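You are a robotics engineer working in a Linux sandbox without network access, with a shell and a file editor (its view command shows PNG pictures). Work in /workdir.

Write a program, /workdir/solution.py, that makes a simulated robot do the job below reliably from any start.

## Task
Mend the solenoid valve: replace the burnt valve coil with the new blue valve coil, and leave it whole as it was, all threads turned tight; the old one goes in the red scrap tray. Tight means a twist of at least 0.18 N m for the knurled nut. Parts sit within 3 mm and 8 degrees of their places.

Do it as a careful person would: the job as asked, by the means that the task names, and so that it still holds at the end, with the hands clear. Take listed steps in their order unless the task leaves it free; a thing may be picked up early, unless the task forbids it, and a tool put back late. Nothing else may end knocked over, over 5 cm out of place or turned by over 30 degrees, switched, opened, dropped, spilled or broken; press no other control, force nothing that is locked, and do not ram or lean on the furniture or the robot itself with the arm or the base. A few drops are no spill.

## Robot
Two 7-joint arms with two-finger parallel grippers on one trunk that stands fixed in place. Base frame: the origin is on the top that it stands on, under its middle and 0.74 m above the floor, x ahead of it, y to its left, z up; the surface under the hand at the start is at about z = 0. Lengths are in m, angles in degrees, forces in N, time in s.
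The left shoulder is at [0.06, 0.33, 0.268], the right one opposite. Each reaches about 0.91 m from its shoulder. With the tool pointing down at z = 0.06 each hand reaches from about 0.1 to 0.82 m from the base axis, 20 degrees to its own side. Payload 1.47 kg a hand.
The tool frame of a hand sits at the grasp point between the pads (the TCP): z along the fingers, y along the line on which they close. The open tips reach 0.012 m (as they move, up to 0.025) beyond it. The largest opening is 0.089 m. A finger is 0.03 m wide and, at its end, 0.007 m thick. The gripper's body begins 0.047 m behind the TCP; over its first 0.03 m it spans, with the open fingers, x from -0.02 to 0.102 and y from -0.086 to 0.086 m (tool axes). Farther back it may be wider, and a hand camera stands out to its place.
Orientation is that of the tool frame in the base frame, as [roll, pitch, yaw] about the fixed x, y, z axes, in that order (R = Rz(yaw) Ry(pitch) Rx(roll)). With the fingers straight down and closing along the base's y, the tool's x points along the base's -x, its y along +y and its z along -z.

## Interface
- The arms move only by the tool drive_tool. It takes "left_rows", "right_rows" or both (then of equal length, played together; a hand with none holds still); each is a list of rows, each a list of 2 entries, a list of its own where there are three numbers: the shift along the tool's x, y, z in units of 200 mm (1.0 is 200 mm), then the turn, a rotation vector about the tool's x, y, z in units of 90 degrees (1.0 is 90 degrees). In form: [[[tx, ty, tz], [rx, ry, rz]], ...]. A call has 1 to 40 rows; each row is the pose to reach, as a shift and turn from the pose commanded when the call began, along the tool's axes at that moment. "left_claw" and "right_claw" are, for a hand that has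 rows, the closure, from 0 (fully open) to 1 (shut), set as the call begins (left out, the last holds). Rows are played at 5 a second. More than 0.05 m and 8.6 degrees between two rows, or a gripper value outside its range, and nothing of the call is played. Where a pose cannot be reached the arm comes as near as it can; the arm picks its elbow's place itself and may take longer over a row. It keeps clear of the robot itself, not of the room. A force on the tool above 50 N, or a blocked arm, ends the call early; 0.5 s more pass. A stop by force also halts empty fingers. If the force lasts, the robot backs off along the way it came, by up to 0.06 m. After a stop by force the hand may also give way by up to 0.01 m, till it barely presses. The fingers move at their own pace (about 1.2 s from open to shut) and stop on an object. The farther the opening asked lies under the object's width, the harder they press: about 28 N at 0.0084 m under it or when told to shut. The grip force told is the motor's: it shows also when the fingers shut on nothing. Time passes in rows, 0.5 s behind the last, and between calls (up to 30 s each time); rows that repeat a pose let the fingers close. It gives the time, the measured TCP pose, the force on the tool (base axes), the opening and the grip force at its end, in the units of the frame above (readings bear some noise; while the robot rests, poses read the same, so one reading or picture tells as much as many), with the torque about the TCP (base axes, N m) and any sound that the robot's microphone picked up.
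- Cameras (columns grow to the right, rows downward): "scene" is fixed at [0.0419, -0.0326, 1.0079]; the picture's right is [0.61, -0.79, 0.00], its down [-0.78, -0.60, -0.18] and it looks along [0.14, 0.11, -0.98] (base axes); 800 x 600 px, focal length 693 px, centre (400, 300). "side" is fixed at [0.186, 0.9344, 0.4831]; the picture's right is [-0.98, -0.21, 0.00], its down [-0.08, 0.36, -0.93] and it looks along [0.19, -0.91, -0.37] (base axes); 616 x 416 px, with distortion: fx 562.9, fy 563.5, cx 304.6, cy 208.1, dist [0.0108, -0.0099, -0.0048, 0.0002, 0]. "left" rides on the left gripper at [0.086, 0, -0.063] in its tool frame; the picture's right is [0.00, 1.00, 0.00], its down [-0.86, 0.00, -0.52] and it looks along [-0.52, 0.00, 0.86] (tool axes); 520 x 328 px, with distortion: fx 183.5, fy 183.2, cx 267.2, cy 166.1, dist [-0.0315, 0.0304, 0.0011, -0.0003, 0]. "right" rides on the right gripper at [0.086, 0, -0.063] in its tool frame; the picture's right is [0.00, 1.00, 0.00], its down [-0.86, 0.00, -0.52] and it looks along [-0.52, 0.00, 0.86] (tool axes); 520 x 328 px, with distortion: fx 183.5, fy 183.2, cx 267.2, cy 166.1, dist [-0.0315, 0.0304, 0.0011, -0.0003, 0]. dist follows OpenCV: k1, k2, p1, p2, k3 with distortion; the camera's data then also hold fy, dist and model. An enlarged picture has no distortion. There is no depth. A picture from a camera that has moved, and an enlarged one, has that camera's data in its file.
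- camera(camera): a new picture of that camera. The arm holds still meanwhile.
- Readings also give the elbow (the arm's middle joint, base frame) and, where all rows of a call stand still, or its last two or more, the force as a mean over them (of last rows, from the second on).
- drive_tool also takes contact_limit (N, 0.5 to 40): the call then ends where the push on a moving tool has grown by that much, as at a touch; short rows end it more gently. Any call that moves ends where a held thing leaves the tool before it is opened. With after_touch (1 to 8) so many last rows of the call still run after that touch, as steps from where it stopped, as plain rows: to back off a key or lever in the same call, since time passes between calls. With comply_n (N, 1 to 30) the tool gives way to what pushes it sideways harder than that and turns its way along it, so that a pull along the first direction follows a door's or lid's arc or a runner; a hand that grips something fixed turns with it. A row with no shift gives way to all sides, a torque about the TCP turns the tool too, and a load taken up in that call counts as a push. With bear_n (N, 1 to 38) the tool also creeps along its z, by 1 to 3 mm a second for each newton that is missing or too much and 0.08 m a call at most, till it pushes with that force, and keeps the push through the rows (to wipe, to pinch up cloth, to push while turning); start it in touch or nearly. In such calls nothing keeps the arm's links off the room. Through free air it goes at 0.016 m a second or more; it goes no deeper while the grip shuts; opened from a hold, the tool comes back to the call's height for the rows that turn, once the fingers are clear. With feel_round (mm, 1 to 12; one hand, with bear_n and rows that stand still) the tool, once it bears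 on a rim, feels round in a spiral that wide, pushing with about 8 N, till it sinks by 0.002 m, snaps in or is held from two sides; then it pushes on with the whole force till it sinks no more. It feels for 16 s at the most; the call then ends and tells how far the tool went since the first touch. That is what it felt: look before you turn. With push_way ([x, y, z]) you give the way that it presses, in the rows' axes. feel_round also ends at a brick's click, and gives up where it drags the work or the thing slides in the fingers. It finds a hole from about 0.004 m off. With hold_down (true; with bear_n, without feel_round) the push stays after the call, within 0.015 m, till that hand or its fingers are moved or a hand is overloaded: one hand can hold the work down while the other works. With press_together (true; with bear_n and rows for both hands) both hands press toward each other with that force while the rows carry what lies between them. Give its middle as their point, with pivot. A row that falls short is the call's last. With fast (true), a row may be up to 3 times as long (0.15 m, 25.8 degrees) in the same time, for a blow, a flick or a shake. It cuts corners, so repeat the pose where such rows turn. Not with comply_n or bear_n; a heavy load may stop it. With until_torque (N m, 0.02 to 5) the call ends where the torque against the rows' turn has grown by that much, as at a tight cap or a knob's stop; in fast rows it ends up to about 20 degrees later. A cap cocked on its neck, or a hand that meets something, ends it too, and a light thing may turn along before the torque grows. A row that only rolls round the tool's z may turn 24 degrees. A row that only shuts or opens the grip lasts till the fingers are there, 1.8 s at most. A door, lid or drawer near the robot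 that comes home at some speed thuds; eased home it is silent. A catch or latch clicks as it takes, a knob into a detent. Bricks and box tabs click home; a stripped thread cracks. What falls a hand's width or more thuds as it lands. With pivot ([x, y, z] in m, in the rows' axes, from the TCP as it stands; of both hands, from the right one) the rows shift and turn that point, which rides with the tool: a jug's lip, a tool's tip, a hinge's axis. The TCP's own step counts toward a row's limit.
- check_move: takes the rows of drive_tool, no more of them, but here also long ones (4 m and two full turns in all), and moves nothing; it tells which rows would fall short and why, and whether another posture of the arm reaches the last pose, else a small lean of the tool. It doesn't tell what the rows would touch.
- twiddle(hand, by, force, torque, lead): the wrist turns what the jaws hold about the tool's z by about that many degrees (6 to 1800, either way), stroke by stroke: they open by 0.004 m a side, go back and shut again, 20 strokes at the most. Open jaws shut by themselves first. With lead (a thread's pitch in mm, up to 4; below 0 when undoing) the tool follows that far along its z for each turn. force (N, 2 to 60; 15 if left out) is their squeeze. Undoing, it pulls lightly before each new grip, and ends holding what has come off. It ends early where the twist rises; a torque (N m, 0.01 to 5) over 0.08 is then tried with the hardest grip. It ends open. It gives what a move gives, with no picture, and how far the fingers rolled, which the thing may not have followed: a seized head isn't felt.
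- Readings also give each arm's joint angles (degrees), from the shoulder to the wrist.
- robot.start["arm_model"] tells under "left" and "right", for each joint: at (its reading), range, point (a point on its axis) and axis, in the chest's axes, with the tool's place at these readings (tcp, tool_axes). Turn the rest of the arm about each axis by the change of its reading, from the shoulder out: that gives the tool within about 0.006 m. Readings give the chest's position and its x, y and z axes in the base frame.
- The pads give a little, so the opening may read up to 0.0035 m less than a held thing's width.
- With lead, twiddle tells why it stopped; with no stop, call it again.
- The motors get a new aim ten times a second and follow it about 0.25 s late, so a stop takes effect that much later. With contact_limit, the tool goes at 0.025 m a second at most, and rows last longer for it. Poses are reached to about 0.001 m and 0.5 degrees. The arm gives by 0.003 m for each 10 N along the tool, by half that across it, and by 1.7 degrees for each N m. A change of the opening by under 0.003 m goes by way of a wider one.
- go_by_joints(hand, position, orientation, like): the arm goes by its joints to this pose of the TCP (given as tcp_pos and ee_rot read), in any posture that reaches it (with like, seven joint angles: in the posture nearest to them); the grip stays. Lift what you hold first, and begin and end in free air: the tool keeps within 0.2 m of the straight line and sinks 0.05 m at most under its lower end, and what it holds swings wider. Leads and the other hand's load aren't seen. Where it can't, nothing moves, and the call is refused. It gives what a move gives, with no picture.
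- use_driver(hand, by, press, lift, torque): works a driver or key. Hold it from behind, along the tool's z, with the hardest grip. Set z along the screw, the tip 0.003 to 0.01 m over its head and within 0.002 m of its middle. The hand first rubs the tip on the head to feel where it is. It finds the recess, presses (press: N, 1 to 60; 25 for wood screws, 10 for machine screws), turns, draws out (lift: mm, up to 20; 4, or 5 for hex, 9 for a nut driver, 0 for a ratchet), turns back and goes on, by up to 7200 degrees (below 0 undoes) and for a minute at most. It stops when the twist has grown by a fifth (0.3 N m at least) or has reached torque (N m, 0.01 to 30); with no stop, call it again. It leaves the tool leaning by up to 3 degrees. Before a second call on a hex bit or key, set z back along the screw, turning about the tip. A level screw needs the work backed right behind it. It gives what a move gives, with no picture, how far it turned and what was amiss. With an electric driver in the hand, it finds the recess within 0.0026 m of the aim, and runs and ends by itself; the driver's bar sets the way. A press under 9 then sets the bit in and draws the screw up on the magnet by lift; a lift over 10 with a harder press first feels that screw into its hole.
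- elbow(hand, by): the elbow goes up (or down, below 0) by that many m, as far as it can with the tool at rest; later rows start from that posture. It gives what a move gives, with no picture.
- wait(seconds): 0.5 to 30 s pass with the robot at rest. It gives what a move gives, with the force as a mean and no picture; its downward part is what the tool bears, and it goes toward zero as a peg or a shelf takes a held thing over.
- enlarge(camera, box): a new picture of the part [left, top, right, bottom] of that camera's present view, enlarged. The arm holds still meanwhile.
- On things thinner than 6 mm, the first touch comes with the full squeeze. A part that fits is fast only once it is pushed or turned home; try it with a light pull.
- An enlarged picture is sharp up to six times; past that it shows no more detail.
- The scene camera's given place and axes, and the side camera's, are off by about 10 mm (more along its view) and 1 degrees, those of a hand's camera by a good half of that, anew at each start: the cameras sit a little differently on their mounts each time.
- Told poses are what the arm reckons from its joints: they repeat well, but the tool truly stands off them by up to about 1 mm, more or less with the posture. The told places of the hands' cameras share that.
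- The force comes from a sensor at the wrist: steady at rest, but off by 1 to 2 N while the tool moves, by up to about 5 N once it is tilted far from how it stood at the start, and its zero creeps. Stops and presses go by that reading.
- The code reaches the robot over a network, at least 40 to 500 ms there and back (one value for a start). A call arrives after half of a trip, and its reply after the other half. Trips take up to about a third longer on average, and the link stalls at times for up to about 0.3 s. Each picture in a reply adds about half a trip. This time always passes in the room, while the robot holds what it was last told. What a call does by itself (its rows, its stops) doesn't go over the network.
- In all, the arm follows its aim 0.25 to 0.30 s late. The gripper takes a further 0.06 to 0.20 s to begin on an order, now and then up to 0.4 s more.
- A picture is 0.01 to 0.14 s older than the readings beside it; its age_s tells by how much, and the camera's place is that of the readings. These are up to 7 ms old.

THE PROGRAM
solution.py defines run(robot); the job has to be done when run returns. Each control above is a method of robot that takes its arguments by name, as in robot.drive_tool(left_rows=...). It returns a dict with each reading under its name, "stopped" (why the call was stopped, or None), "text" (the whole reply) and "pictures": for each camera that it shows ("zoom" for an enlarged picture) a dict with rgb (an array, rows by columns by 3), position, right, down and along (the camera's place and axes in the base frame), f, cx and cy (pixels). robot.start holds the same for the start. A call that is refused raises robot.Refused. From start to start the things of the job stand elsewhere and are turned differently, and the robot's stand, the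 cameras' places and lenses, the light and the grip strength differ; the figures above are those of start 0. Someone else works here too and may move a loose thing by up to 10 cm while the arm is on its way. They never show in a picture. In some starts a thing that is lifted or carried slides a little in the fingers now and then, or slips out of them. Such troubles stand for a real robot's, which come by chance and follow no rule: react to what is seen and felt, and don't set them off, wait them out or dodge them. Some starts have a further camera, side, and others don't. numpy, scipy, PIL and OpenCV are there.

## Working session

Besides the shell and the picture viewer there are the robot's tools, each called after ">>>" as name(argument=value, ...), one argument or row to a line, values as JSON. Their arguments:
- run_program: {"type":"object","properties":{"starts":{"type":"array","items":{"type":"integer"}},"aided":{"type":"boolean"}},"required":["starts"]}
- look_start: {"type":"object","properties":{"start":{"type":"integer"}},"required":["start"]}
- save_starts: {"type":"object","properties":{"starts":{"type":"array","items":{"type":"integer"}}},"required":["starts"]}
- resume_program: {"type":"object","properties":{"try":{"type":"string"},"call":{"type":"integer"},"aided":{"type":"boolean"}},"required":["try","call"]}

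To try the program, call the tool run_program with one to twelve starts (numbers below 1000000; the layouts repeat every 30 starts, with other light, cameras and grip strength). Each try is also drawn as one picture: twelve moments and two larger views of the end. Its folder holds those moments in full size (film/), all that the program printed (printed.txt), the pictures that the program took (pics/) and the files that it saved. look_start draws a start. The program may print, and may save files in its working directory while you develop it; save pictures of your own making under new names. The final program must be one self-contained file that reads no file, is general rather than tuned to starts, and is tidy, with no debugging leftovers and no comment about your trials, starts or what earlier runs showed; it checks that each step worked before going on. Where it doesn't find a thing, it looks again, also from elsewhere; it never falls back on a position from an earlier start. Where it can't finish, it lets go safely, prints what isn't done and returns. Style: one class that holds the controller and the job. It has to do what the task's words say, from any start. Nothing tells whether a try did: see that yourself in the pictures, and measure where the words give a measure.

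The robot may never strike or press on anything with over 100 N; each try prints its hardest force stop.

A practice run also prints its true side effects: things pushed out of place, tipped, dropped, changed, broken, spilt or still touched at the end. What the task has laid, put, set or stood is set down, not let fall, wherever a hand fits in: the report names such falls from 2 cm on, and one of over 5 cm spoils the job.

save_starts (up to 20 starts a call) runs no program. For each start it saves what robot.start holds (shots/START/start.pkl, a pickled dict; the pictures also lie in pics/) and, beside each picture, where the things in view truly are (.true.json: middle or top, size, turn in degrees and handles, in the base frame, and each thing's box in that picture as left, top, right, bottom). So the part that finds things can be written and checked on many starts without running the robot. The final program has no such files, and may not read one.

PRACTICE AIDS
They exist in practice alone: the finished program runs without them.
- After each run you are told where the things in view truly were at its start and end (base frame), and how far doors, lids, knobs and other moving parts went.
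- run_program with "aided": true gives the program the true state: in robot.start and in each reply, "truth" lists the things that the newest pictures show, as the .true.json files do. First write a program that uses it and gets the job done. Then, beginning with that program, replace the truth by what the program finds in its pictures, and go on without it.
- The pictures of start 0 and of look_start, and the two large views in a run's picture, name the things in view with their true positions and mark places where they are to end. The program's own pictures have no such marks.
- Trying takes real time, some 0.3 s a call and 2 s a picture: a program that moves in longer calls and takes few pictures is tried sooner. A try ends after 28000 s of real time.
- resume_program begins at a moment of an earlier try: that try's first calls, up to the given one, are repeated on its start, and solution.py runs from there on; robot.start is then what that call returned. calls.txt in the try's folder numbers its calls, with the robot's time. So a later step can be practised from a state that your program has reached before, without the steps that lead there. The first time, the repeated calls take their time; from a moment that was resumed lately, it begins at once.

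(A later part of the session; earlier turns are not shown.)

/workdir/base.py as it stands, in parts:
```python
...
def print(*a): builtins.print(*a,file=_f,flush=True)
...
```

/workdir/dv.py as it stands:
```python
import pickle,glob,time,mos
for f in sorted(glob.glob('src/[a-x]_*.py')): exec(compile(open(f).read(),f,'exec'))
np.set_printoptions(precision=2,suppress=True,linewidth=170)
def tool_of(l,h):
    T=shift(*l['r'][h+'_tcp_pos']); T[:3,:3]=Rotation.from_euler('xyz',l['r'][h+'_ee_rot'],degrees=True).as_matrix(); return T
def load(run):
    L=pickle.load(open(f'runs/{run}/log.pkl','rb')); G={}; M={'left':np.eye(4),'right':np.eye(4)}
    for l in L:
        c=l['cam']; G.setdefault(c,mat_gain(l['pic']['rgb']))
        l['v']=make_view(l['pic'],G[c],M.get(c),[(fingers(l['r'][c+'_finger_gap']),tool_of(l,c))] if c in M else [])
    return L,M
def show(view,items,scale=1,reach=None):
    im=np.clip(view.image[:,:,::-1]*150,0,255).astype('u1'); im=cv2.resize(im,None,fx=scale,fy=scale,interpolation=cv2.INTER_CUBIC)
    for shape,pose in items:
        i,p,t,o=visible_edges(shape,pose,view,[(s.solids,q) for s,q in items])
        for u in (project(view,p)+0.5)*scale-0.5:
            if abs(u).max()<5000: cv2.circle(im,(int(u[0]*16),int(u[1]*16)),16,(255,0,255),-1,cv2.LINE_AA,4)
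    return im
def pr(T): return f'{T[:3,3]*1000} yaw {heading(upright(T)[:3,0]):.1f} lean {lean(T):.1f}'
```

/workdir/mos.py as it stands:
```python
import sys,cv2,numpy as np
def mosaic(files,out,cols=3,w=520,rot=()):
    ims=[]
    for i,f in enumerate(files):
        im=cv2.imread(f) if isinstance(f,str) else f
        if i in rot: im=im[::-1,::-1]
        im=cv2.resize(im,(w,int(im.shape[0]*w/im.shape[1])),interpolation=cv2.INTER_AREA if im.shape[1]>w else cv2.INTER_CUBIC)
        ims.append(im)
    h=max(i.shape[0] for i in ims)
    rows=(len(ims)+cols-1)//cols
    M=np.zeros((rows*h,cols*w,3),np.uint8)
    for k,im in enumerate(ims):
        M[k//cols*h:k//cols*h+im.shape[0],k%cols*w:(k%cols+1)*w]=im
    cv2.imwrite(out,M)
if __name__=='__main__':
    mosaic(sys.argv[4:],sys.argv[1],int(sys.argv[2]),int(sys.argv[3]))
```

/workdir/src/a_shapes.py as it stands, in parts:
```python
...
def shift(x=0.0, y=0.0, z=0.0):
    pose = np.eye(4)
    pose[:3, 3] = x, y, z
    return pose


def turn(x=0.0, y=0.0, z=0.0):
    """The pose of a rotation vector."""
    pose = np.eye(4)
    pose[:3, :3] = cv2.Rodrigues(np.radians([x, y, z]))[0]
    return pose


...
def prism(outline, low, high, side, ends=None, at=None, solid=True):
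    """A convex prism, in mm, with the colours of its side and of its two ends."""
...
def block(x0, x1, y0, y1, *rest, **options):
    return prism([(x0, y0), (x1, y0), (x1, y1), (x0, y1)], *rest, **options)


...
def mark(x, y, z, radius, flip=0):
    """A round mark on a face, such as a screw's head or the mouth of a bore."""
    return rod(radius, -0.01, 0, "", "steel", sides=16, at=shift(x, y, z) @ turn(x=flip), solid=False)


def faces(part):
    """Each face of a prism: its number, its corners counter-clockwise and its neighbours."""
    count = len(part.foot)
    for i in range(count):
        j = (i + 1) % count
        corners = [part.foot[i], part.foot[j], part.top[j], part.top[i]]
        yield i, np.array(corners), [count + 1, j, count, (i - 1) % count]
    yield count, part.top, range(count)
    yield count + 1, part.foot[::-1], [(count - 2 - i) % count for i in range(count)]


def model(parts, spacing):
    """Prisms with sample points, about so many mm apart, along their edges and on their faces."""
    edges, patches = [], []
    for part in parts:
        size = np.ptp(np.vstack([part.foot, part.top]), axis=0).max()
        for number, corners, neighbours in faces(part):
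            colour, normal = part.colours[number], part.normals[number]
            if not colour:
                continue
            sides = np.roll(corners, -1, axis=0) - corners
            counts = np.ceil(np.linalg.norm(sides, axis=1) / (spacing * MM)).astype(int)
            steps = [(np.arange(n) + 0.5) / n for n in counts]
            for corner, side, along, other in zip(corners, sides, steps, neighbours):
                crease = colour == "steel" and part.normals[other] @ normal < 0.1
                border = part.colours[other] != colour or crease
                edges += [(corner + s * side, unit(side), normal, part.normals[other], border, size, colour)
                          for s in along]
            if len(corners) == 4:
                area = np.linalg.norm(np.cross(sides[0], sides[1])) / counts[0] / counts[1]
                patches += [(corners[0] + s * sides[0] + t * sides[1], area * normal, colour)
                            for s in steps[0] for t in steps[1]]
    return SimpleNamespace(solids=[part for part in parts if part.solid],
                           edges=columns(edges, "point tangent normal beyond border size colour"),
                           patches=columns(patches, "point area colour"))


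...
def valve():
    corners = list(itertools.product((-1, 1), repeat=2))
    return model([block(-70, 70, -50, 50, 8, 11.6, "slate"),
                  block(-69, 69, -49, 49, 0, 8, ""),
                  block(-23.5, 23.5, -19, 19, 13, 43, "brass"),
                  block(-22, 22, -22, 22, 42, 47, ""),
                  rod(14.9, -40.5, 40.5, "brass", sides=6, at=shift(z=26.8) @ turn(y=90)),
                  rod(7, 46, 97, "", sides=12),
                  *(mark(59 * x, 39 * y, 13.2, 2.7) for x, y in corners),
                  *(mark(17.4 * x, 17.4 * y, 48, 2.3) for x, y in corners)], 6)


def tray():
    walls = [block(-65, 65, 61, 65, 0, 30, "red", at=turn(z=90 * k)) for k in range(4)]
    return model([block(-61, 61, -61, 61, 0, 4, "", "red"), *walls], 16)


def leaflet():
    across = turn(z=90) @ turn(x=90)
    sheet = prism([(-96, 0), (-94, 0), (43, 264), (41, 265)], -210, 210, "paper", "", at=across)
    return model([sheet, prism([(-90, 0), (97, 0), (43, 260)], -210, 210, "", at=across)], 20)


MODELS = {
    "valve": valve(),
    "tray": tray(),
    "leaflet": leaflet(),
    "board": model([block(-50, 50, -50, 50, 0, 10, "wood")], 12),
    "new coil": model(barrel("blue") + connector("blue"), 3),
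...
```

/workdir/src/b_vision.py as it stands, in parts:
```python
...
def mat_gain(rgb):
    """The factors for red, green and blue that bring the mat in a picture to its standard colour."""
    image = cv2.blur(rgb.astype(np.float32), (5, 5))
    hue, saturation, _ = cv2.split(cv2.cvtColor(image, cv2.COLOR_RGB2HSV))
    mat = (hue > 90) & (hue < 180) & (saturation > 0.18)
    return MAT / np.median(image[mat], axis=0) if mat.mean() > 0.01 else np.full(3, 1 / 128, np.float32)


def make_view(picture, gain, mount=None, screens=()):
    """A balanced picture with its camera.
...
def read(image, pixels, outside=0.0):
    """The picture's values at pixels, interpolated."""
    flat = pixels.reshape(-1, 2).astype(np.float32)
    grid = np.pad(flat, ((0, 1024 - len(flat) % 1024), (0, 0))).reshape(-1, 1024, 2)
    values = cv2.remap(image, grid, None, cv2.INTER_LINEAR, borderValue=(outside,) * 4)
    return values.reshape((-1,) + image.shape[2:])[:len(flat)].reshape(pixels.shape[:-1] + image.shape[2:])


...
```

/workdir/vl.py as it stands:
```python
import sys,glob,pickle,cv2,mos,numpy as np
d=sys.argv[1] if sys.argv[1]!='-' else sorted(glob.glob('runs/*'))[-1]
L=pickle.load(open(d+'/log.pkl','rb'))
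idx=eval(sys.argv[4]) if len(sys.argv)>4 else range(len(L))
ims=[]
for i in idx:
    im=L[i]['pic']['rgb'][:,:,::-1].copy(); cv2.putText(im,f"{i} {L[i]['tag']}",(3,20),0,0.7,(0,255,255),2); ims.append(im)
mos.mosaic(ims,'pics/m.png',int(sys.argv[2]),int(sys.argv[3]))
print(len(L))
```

```bash
cd /workdir && python3 -c "
import mos
mos.mosaic([f'shots/{s}/pics/000_scene.png' for s in (0,1,2,18,21,28)],'pics/m.png',3,600)"; ls shots/0 shots/0/pics; cat e5.py; python3 -c "
import pickle
d=pickle.load(open('shots/0/start.pkl','rb')); print(d['arm_model'])"
```

```text
shots/0:
pics
start.pkl

shots/0/pics:
000_left.json
000_left.png
000_left.true.json
000_right.json
000_right.png
000_right.true.json
000_scene.json
000_scene.png
000_scene.true.json
000_side.json
000_side.png
000_side.true.json
def run(robot):
    b=B(robot); M=robot.start['arm_model']
    def jump(h,p,R,q3=0):
        p=np.array(p,float); q=ik(M[h],h,p,R,q3); t0=b.r['time_s']
        print('want',h,p,None if q is None else q.round(1))
        try:
            b.take(robot.go_by_joints(hand=h,position=p.tolist(),orientation=Rot.from_matrix(R).as_euler('xyz',degrees=True).tolist(),like=q.tolist()))
        except robot.Refused as e: print('REFUSED',e); return False
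        b.show(h,'  got %.1f'%(b.r['time_s']-t0)); return True
    def check(h,d,n=20):
        p,R=b.pose(h); rows=[[(R.T@d*k/n/0.2).tolist(),[0,0,0]] for k in range(1,n+1)]
        t=robot.check_move(**{h+'_rows':rows})['text']
        import re
        m=re.search(r'\(row (\d+): ([^;]*)',t)
        print('   check',p,d,'ok' if not m else (p+np.array(d)*(int(m[1])-1)/n,m[2]))
    for h in('left','right'):
        p,R=b.pose(h); b.move(h,[0.30,p[1],0.33],Rot.from_euler('y',25,degrees=True).as_matrix()@R)
    for c in ('left','right','scene','side'): b.pic(c,'survey')
    jump('right',[0.33,-0.33,0.35],down(0))
    h='left'
    for z in (0.03,0.1,0.16):
        for rho in (0,90,-90,140,-140):
            if jump(h,[0.33,0.52,0.16],down(35+rho)):
                b.move(h,[0.33,0.52,z],tag='  dn'); check(h,np.array([-0.27,-0.19,0])*0.7,23); b.move(h,[0.33,0.52,0.16],tag='  dn')
    for rho in (-160,-120,-90,-45,0,90,130):
        if jump(h,[0.153,0.032,0.18],down(-73+rho)): check(h,[0,0,-0.15],15)
    jump(h,[0.3,-0.23,0.16],down(-60))
    jump(h,[0.33,0.45,0.35],down(20))
    h='right'
    for P in ([0.11,0.22],[0.191,0.162],[0.227,0.295]):
        for yaw in (-60,0,90,180):
            if jump(h,P+[0.16],down(yaw)): check(h,[0,0,-0.13],13)
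    b.dump()
{'left': {'at': [-57.17, -16.06, 35.19, 123.19, 9.74, 70.34, 153.68], 'range': [[-175.0, 175.0], [-116.0, 118.0], [-175.0, 175.0], [-3.0, 181.0], [-175.0, 175.0], [-95.0, 178.0], [-175.0, 175.0]], 'point': [[0.06, 0.33, 0.0], [0.06, 0.33, 0.0], [0.0161, 0.2619, 0.2816], [0.0638, 0.2801, 0.2935], [0.3816, 0.423, 0.25], [0.3816, 0.423, 0.25], [0.4497, 0.4568, 0.153]], 'axis': [[0.0, 0.0, -1.0], [-0.8403, 0.5421, 0.0], [0.15, 0.2325, -0.961], [-0.3866, 0.9083, 0.1594], [-0.8436, -0.4182, 0.3369], [-0.4441, 0.896, 0.0002], [0.0005, 0.0, 1.0]], 'slides': [False, False, False, False, False, False, False], 'tcp': [0.4496, 0.4568, 0.0032], 'tool_axes': [[-1.0, -0.0009, 0.0005], [-0.0009, 1.0, 0.0], [-0.0005, 0.0, -1.0]]}, 'right': {'at': [36.9, -6.5, 4.96, 109.87, 0.59, 76.62, -138.35], 'range': [[-175.0, 175.0], [-116.0, 118.0], [-175.0, 175.0], [-3.0, 181.0], [-175.0, 175.0], [-95.0, 178.0], [-175.0, 175.0]], 'point': [[0.06, -0.33, 0.0], [0.06, -0.33, 0.0], [0.0335, -0.3499, 0.2912], [0.0723, -0.3151, 0.2971], [0.3339, -0.0809, 0.2932], [0.3339, -0.0809, 0.2932], [0.3907, -0.0304, 0.1962]], 'axis': [[0.0, 0.0, 1.0], [-0.6004, 0.7997, 0.0], [-0.0906, -0.068, 0.9936], [-0.6669, 0.7451, -0.0098], [0.7264, 0.6472, -0.2315], [-0.6652, 0.7467, 0.0003], [-0.0003, 0.0001, -1.0]], 'slides': [False, False, False, False, False, False, False], 'tcp': [0.3906, -0.0303, 0.0464], 'tool_axes': [[-1.0, -0.0007, 0.0003], [-0.0007, 1.0, 0.0001], [-0.0003, 0.0001, -1.0]]}}
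```

View /workdir/pics/m.png

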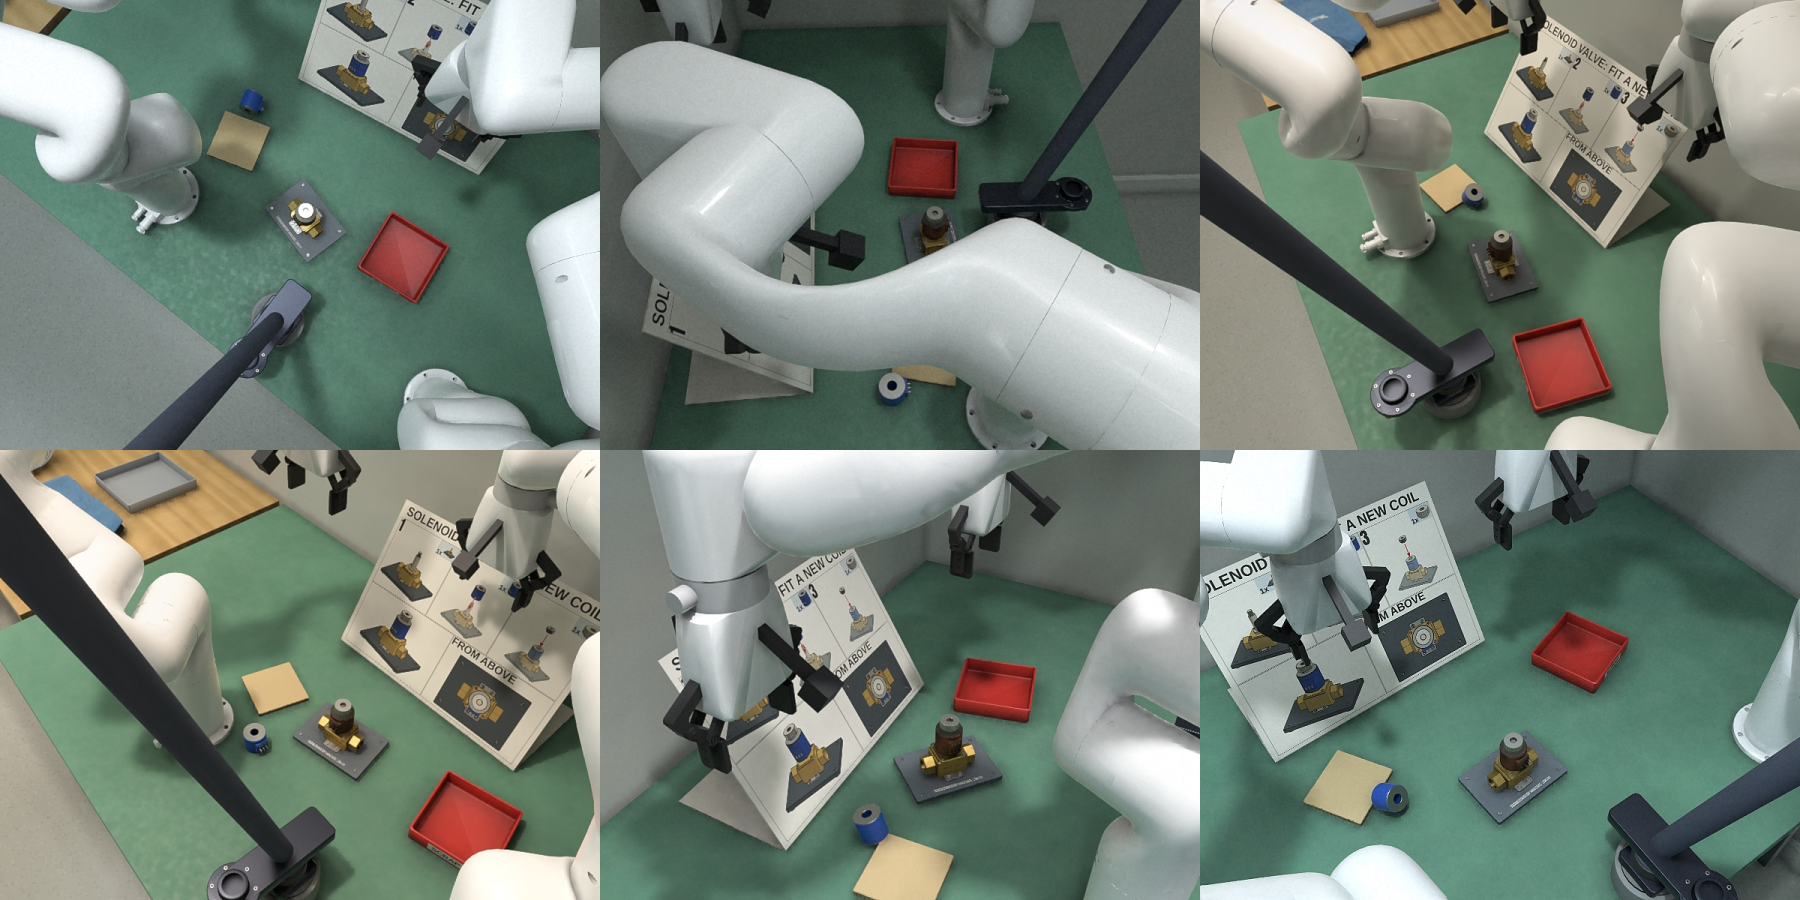

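```bash
cd /workdir && cat > lay.py <<'E'
import json,glob,pickle,numpy as np
NM={'leaflet':'valve leaflet','tray':'red scrap tray','valve':'solenoid valve','board':'spares board','new coil':'blue valve coil'}
def truth(s):
    T={}
    for f in glob.glob(f'shots/{s}/pics/*.true.json'): T.update({t['name']:t for t in json.load(open(f))['things'] if 'centre' in t})
    return T
if __name__=='__main__':
  for s in range(30):
    T=truth(s); d=pickle.load(open(f'shots/{s}/start.pkl','rb'))
    o=f'{s:2d}'
    for n in NM:
        t=T.get(NM[n]); o+=f" {n[0].upper()}({t['centre'][0]*100:.0f},{t['centre'][1]*100:.0f},{t['yaw']:.0f})" if t else ' -'
    for h in('left','right'): o+=' %s(%.0f,%.0f,%.0f,%.0f)'%(h[0],*np.array(d[h+'_tcp_pos'])*100,d[h+'_joint angles'][6])
    print(o,'side' in d['pictures'])
  print(truth(28)['blue valve coil'],truth(0)['blue valve coil'])
E
python3 lay.py; python3 vl.py runs/009_start27 2 700
```

```text
 0 L(54,8,-82) T(24,-12,-85) V(19,8,-105) B(23,29,-74) N(31,31,108) l(45,46,27,154) r(39,-3,31,-138) True
 1 L(46,9,-87) - V(15,3,-82) B(17,23,-102) N(23,30,-84) l(36,30,33,-144) r(48,-10,32,-151) True
 2 L(46,31,-84) T(18,-6,-104) V(19,16,-101) B(20,39,-80) N(22,33,13) l(34,38,33,148) r(46,8,29,-133) True
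 3 L(59,20,-86) T(34,-5,-69) V(39,17,-82) B(30,42,-99) N(38,45,75) l(41,45,28,158) r(39,6,29,-130) True
 4 L(50,-1,-107) T(24,-14,-88) V(21,4,-104) B(26,32,-93) N(29,18,-38) l(40,23,31,-135) r(45,-11,27,-150) True
 5 L(55,14,-95) T(28,-15,-107) V(34,13,-96) B(27,31,-83) N(22,4,-167) l(38,26,31,-134) r(38,-9,30,-142) True
 6 L(56,9,-89) T(26,-5,-122) V(34,19,-112) B(26,41,-107) N(18,16,48) l(33,32,36,-149) r(39,4,29,-132) True
 7 L(56,31,-76) T(26,-2,-59) V(24,19,-117) B(31,38,-88) N(36,44,152) l(40,47,30,149) r(38,8,36,-128) True
 8 L(54,-7,-95) T(31,-23,-109) V(31,-5,-84) B(22,21,-89) N(24,28,-131) l(37,14,35,-138) r(43,-25,36,-136) True
 9 L(51,25,-92) T(22,-5,-73) V(24,20,-107) B(27,39,-66) N(21,40,-175) l(38,52,32,148) r(46,6,26,-134) True
10 L(56,-1,-82) T(27,-11,-78) V(18,10,-120) B(26,29,-86) N(34,13,167) l(37,28,35,-143) r(39,-5,34,-140) True
11 L(59,15,-97) T(28,-19,-116) V(16,4,-114) B(30,20,-96) N(23,22,71) l(33,21,36,-142) r(37,-12,31,-139) True
12 L(51,-7,-84) T(24,-11,-101) V(19,8,-45) B(26,25,-115) N(22,26,6) l(47,44,33,163) r(39,-3,31,-137) True
13 L(58,11,-90) T(28,-20,-116) V(37,4,-72) B(32,23,-84) N(20,13,21) l(43,17,30,-153) r(43,-16,26,-141) True
14 L(52,-6,-91) T(25,-22,-74) V(32,3,-120) B(23,24,-112) N(31,25,-26) l(40,23,31,-157) r(37,-12,35,-138) True
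15 L(55,18,-90) T(28,-13,-97) V(27,13,-93) B(22,30,-61) N(23,0,20) l(39,24,32,-134) r(38,-10,36,-142) True
16 L(51,32,-84) T(23,-4,-83) V(26,20,-89) B(26,36,-115) N(23,48,142) l(37,51,37,143) r(39,6,31,-130) True
17 L(60,5,-89) T(30,-17,-77) V(27,7,-68) B(33,26,-124) N(21,22,-170) l(40,30,36,-159) r(39,-4,33,-139) True
18 L(50,11,-89) T(26,-11,-76) V(23,13,-79) B(21,30,-107) N(11,22,-2) l(33,32,36,-152) r(46,6,28,-134) True
19 L(55,9,-83) T(26,-2,-95) V(28,16,-121) B(32,43,-117) N(37,37,-59) l(40,53,32,148) r(46,1,33,-139) True
20 L(56,-3,-91) T(34,-23,-107) V(29,-2,-93) B(28,16,-90) N(26,22,154) l(38,11,32,-142) r(36,-16,35,-138) True
21 L(58,20,-88) T(37,-5,-75) V(36,17,-129) B(32,37,-83) N(40,33,76) l(43,47,29,147) r(39,4,30,-132) True
22 L(59,17,-99) T(28,-11,-119) V(18,16,-53) B(28,36,-93) N(34,35,-41) l(38,52,31,146) r(38,7,33,-129) True
23 L(55,17,-93) T(28,-9,-94) V(35,14,-100) B(20,32,-55) N(24,4,178) l(38,27,36,-138) r(39,-6,33,-141) True
24 L(50,6,-93) T(25,-15,-68) V(29,5,-126) B(23,32,-112) N(27,20,177) l(34,19,36,-139) r(38,-11,31,-141) True
25 L(57,10,-89) T(22,-8,-94) V(35,9,-96) B(24,31,-100) N(23,14,142) l(36,29,35,-133) r(38,-10,30,-141) True
26 L(60,-22,-91) T(36,-40,-94) V(17,-20,-30) B(33,6,-94) N(31,13,71) l(46,-8,28,-134) r(33,-50,36,139) True
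27 L(53,3,-89) T(28,-12,-107) V(32,7,-91) B(26,27,-108) N(20,12,-170) l(43,26,28,-146) r(37,-12,32,-138) True
28 L(58,16,-86) T(37,-18,-68) V(24,6,-84) B(36,28,-56) N(30,24,-64) l(41,22,27,-135) r(38,-7,33,-141) True
29 L(55,20,-99) T(34,-12,-91) V(26,14,-52) B(32,34,-70) N(30,27,99) l(42,42,32,161) r(46,2,27,-137) True
{'name': 'blue valve coil', 'centre': [0.297, 0.239, 0.024], 'size': [0.04, 0.047, 0.038], 'yaw': -64.0, 'tilt': 58, 'foot_top_z': [-0.006, 0.054], 'box': [264, 10, 301, 60]} {'name': 'blue valve coil', 'centre': [0.311, 0.31, 0.018], 'size': [0.04, 0.047, 0.038], 'yaw': 108.0, 'tilt': 90, 'foot_top_z': [-0.01, 0.047], 'box': [137, -4, 183, 33]}
4
```

View /workdir/pics/m.png

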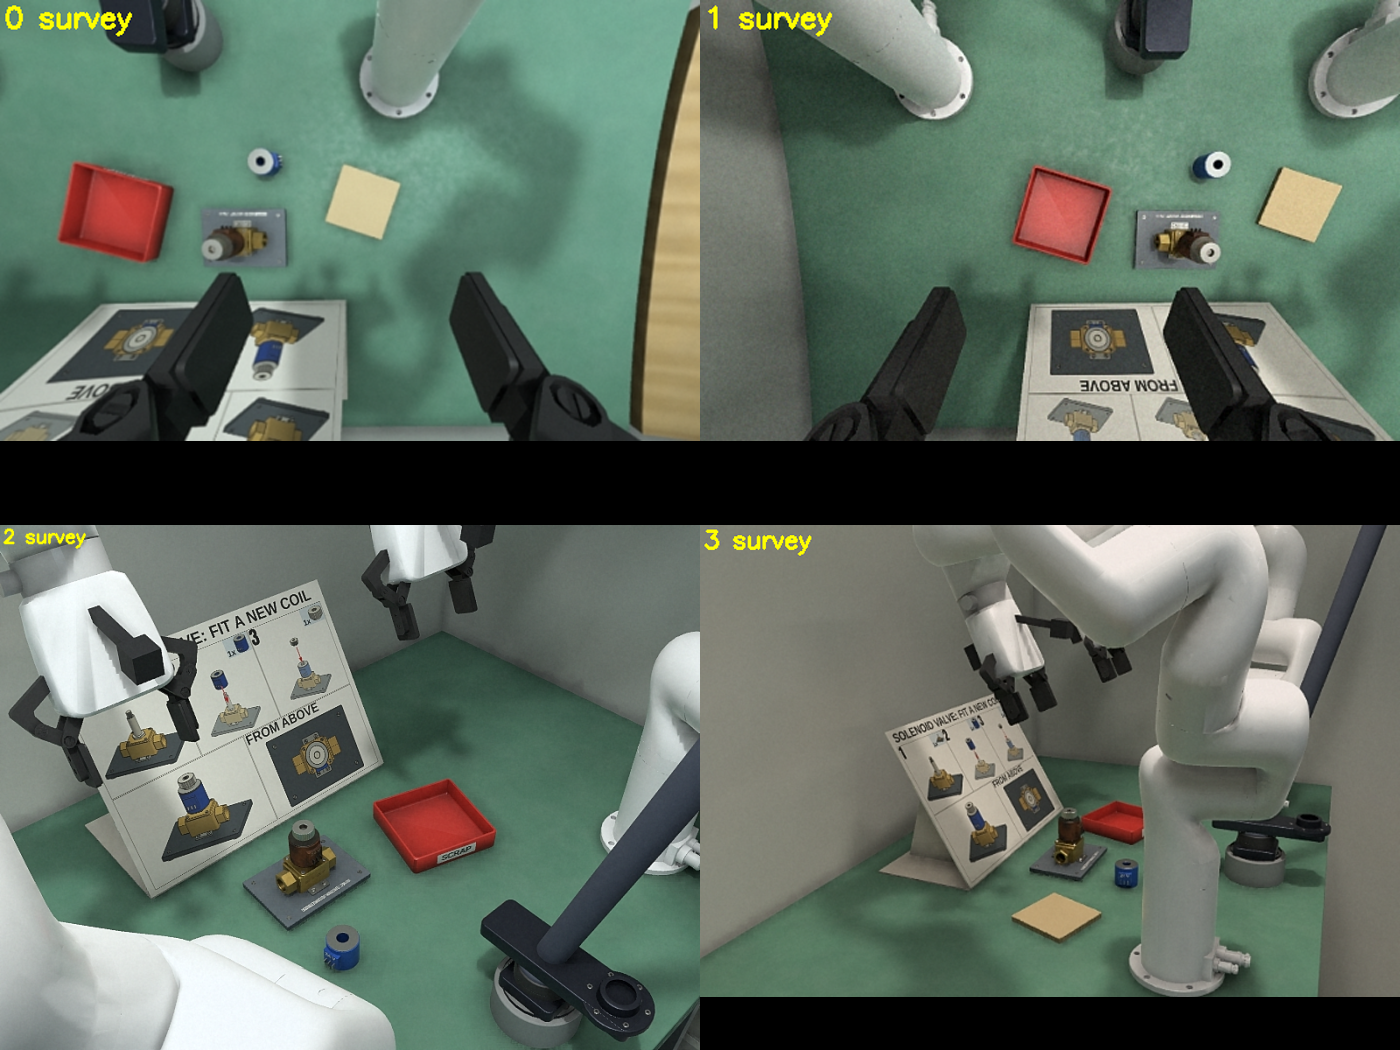

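```bash
cd /workdir && for r in 004 005 006 007; do f=runs/${r}_start4/printed.txt; [ -f runs/${r}_start4/out.txt ] && f=runs/${r}_start4/out.txt; echo == $r; grep -n -i -B1 -A1 "^tw" $f | cut -c1-420 | head -12; done; python3 -c "
import pickle
L=pickle.load(open('runs/008_start0/log.pkl','rb'))
print([(l['tag'],l['cam'][0],l['pic']['rgb'].shape[:2],round(l['pic']['f'])) for l in L])"
```

```text
== 004
40-    TEXT ["right joints allow a turn about the tool's z of: [290.0, -60.0]"]
41:tw 86.4 [0.2078, 0.0438, 0.1168] [-179.6, -0.4, -140.2] F [0.6, 0.4, 0.5] T [-0.05, 0.1, 0.0] gap 0.0416 0.1 q [42.2, -3.0, 26.3, 139.9, 1.7, 43.4, -152.6] stop None
42-    TEXT ['fingers rolled: -761.0', 'strokes: 6']
== 005
1:tw 148.9 [0.2081, 0.0439, 0.1191] [179.9, -0.2, -140.2] F [0.7, 0.6, 0.4] T [-0.08, 0.13, 0.0] gap 0.0416 0.1 q [40.9, -3.5, 27.4, 140.1, 2.6, 43.3, -153.5] stop None
2-    TEXT ['fingers rolled: -720.0', 'strokes: 5']
== 006
1:tw 148.9 [0.2081, 0.0439, 0.1191] [179.9, -0.2, -140.2] F [0.7, 0.6, 0.4] T [-0.08, 0.13, 0.0] gap 0.0416 0.1 q [40.9, -3.5, 27.4, 140.1, 2.6, 43.3, -153.5] stop None
2-    TEXT ['fingers rolled: -720.0', 'strokes: 5']
3-{'name': 'knurled nut', 'centre': [0.208, 0.044, 0.1], 'size': [0.028, 0.028, 0.015], 'yaw': -62.0, 'tilt': 0, 'foot_top_z': [0.092, 0.107]}
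4:tw 207.1 [0.2086, 0.0445, 0.1273] [-179.4, -0.2, -140.5] F [0.9, 0.6, -0.3] T [-0.09, 0.16, 0.0] gap 0.0276 28.2 q [40.8, -4.3, 27.6, 139.1, 2.2, 45.1, -152.7] stop it has come off its thread and is still held
5-    TEXT ['fingers rolled: -720.0', 'strokes: 5', 'stopped: it has come off its thread and is still held']
== 007
37-{'name': 'knurled nut', 'centre': [0.207, 0.042, 0.102], 'size': [0.028, 0.028, 0.015], 'yaw': -100.0, 'tilt': 0, 'foot_top_z': [0.094, 0.109]}
38:tw 342.3 [0.2075, 0.0423, 0.1178] [179.6, -0.4, -1.0] F [0.7, 0.7, 0.1] T [-0.1, 0.12, -0.01] gap 0.0413 0.1 q [34.8, -3.9, 33.8, 140.4, 2.3, 43.1, 67.8] stop None
39-    TEXT ['fingers rolled: 720.0', 'strokes: 5']
40-{'name': 'knurled nut', 'centre': [0.207, 0.042, 0.1], 'size': [0.028, 0.028, 0.015], 'yaw': -100.0, 'tilt': 0, 'foot_top_z': [0.092, 0.107]} -38.0
41:tw 395.2 [0.2072, 0.0425, 0.1165] [179.5, -0.5, -1.0] F [0.8, 0.6, 0.0] T [-0.09, 0.15, -0.01] gap 0.0416 0.1 q [33.5, -3.7, 35.3, 140.5, 2.1, 42.9, 68.1] stop None
42-    TEXT ['fingers rolled: 720.0', 'strokes: 6']
43-{'name': 'knurled nut', 'centre': [0.207, 0.042, 0.098], 'size': [0.028, 0.028, 0.015], 'yaw': -100.0, 'tilt': 0, 'foot_top_z': [0.09, 0.105]} -38.0
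44:tw 446.3 [0.2068, 0.0427, 0.1139] [178.9, -0.9, -0.7] F [1.0, 0.5, -0.1] T [-0.07, 0.18, -0.01] gap 0.0416 0.0 q [32.2, -3.1, 36.8, 140.2, 1.0, 43.0, 68.9] stop None
45-    TEXT ['fingers rolled: 720.0', 'strokes: 6']
46-{'name': 'knurled nut', 'centre': [0.207, 0.042, 0.096], 'size': [0.028, 0.028, 0.015], 'yaw': -100.0, 'tilt': 0, 'foot_top_z': [0.088, 0.103]} -38.0
47:tw 458.8 [0.2064, 0.0423, 0.1136] [179.3, -0.8, -8.6] F [1.0, 0.5, -0.1] T [-0.07, 0.17, -0.01] gap 0.0413 0.1 q [31.9, -3.3, 37.0, 140.5, 1.5, 42.6, 76.4] stop the twist at the wrist rose to the torque asked for
48-    TEXT ['fingers rolled: 1.0', 'strokes: 2', 'stopped: the twist at the wrist rose to the torque asked for']
[('survey', 'l', (328, 520), 184), ('survey', 'r', (328, 520), 184), ('survey', 's', (600, 800), 693), ('survey', 's', (416, 616), 563), ('valve', 'r', (327, 520), 465), ('top', 'r', (327, 520), 1046), ('valve', 'r', (327, 520), 384), ('top', 'r', (327, 520), 815), ('valve', 'r', (327, 520), 416), ('top', 'r', (327, 520), 907), ('valve', 'l', (327, 520), 466), ('top', 'l', (327, 520), 1048), ('valve', 'l', (327, 520), 384), ('top', 'l', (327, 520), 814), ('valve', 'l', (327, 520), 416), ('top', 'l', (327, 520), 906), ('coil', 'l', (327, 520), 762), ('coil', 'l', (327, 520), 767), ('coil', 'l', (327, 520), 765), ('coilwide', 'l', (328, 520), 184)]
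```

```bash
cd /workdir && sed -n 37,40p runs/004_start4/printed.txt | cut -c1-300; sed -n 33,36p runs/007_start4/printed.txt | cut -c1-300; ls runs/005_start4 runs/005_start4/film; python3 -c "
import mos,glob
f=sorted(glob.glob('runs/005_start4/film/*'))
mos.mosaic(f[:12],'pics/m.png',4,400)"
```

```text
move 14.1 [0.2076, 0.0441, 0.1143] [-179.9, 0.0, -180.0] F [0.1, -0.1, 0.1] T [0.03, 0.01, -0.01] gap 0.0486 0.1 q [46.0, -2.8, 22.5, 140.5, 1.6, 42.2, -112.7] stop None
    TEXT ["right joints allow a turn about the tool's z of: [290.0, -60.0]"]
claw 0.75 15.5 [0.2074, 0.0441, 0.1143] [-179.9, 0.0, -180.0] F [0.4, -0.2, 0.3] T [-0.01, 0.03, -0.01] gap 0.0276 14.0 q [46.0, -2.8, 22.5, 140.5, 1.6, 42.2, -112.7] stop None
    TEXT ["right joints allow a turn about the tool's z of: [290.0, -60.0]"]
runs/005_start4:
calls.txt
film
film.png
out.txt
pics
printed.txt
solution.py

runs/005_start4/film:
00_0s.png
01_0s.png
02_5s.png
03_5s.png
04_11s.png
05_11s.png
06_86s.png
07_86s.png
08_149s.png
09_149s.png
10_149s.png
11_149s.png
```

View /workdir/pics/m.png

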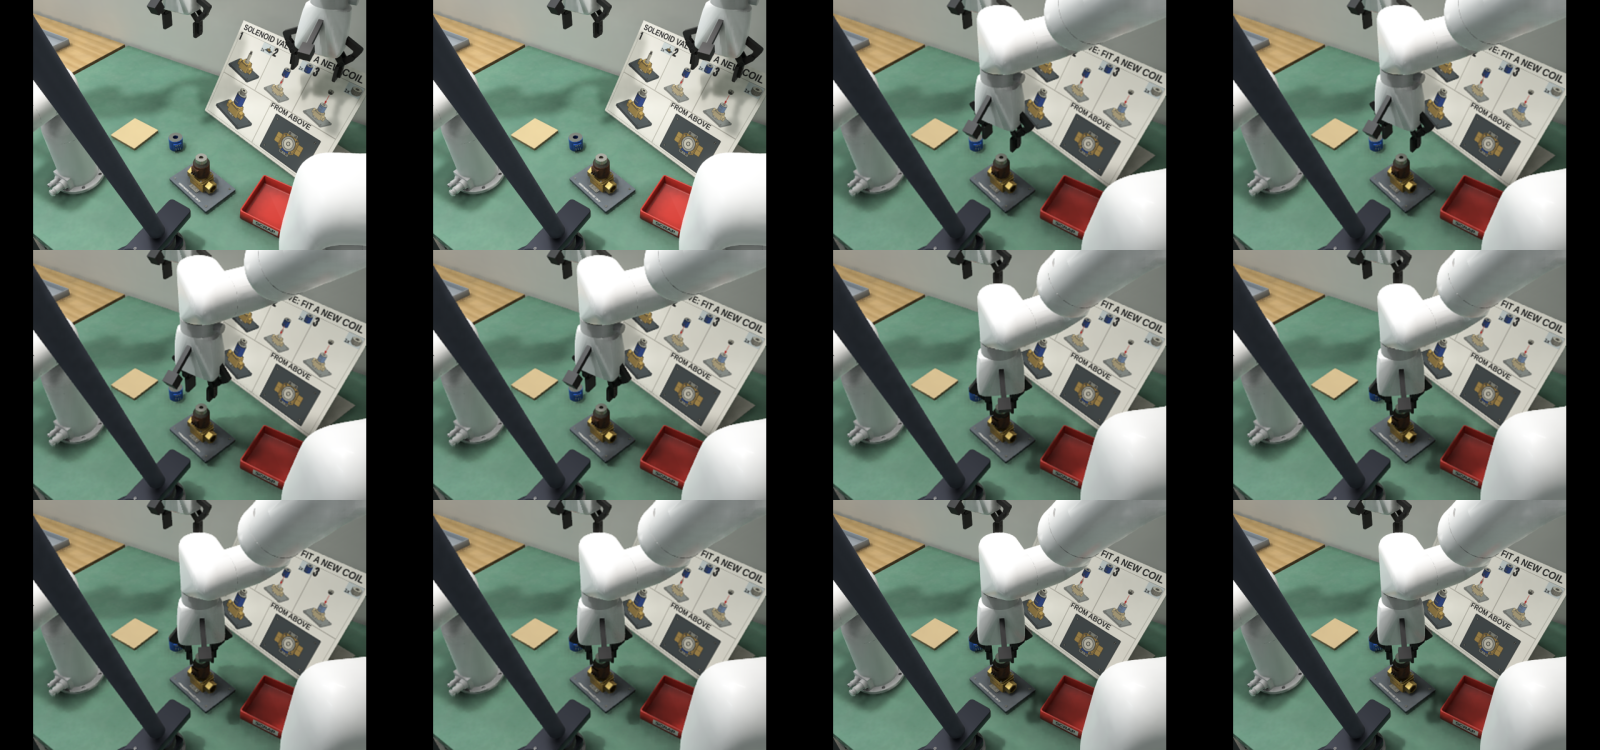

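```bash
cd /workdir && python3 - <<'E'
import re
s=open('src/a_shapes.py').read()
s=s.replace('''def faces(part):''','''def apron(half_x, half_y, width):
    """The strips of bare mat round a rectangular foot."""
    return [block(-x, x, y + 2, y + width, -0.1, 0, "", "green", at=turn(z=90 * k), solid=False)
            for k, (x, y) in enumerate([(half_x, half_y), (half_y, half_x)] * 2)]


def faces(part):''')
s=s.replace('''                          for s in along]
''','''                          for s in along if colour != "green"]
''')
s=s.replace('''                  *(mark(17.4 * x, 17.4 * y, 48, 2.3) for x, y in corners)], 6)''','''                  *(mark(17.4 * x, 17.4 * y, 48, 2.3) for x, y in corners),
                  *apron(70, 50, 14)], 6)''')
s=s.replace('''"", "red"), *walls], 16)''','''"", "red"), *walls, *apron(65, 65, 20)], 16)''')
s=s.replace('''    return model([sheet, prism([(-90, 0), (97, 0), (43, 260)], -210, 210, "", at=across)], 20)''','''    stand = prism([(-90, 0), (97, 0), (43, 260)], -210, 210, "", at=across)
    panel = block(22, 182, 12, 122, 0, 0.1, "", "dark", at=shift(y=-96) @ turn(x=62.6), solid=False)
    return model([sheet, stand, panel, *apron(210, 96, 50)[1:]], 20)''')
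open('src/a_shapes.py','w').write(s)
E
cat > t3.py <<'E'
from dv import *
from lay import truth
ims=[]
for s,c in((27,'scene'),(18,'scene'),(21,'scene'),(28,'scene')):
    d=pickle.load(open(f'shots/{s}/start.pkl','rb')); t=truth(s)['valve leaflet']; P=shift(*t['centre'][:2])@turn(z=t['yaw'])
    p=d['pictures'][c]; v=make_view(p,mat_gain(p['rgb'])); ims.append(show(v,[(MODELS['leaflet'],P)],1))
print(t)
mos.mosaic(ims,'pics/m.png',2,700)
E
python3 t3.py
```

```text
{'name': 'valve leaflet', 'centre': [0.582, 0.155, 0.133], 'size': [0.42, 0.193, 0.265], 'yaw': -86.0, 'tilt': 0, 'foot_top_z': [0.0, 0.265], 'box': [44, 146, 376, 348]}
```

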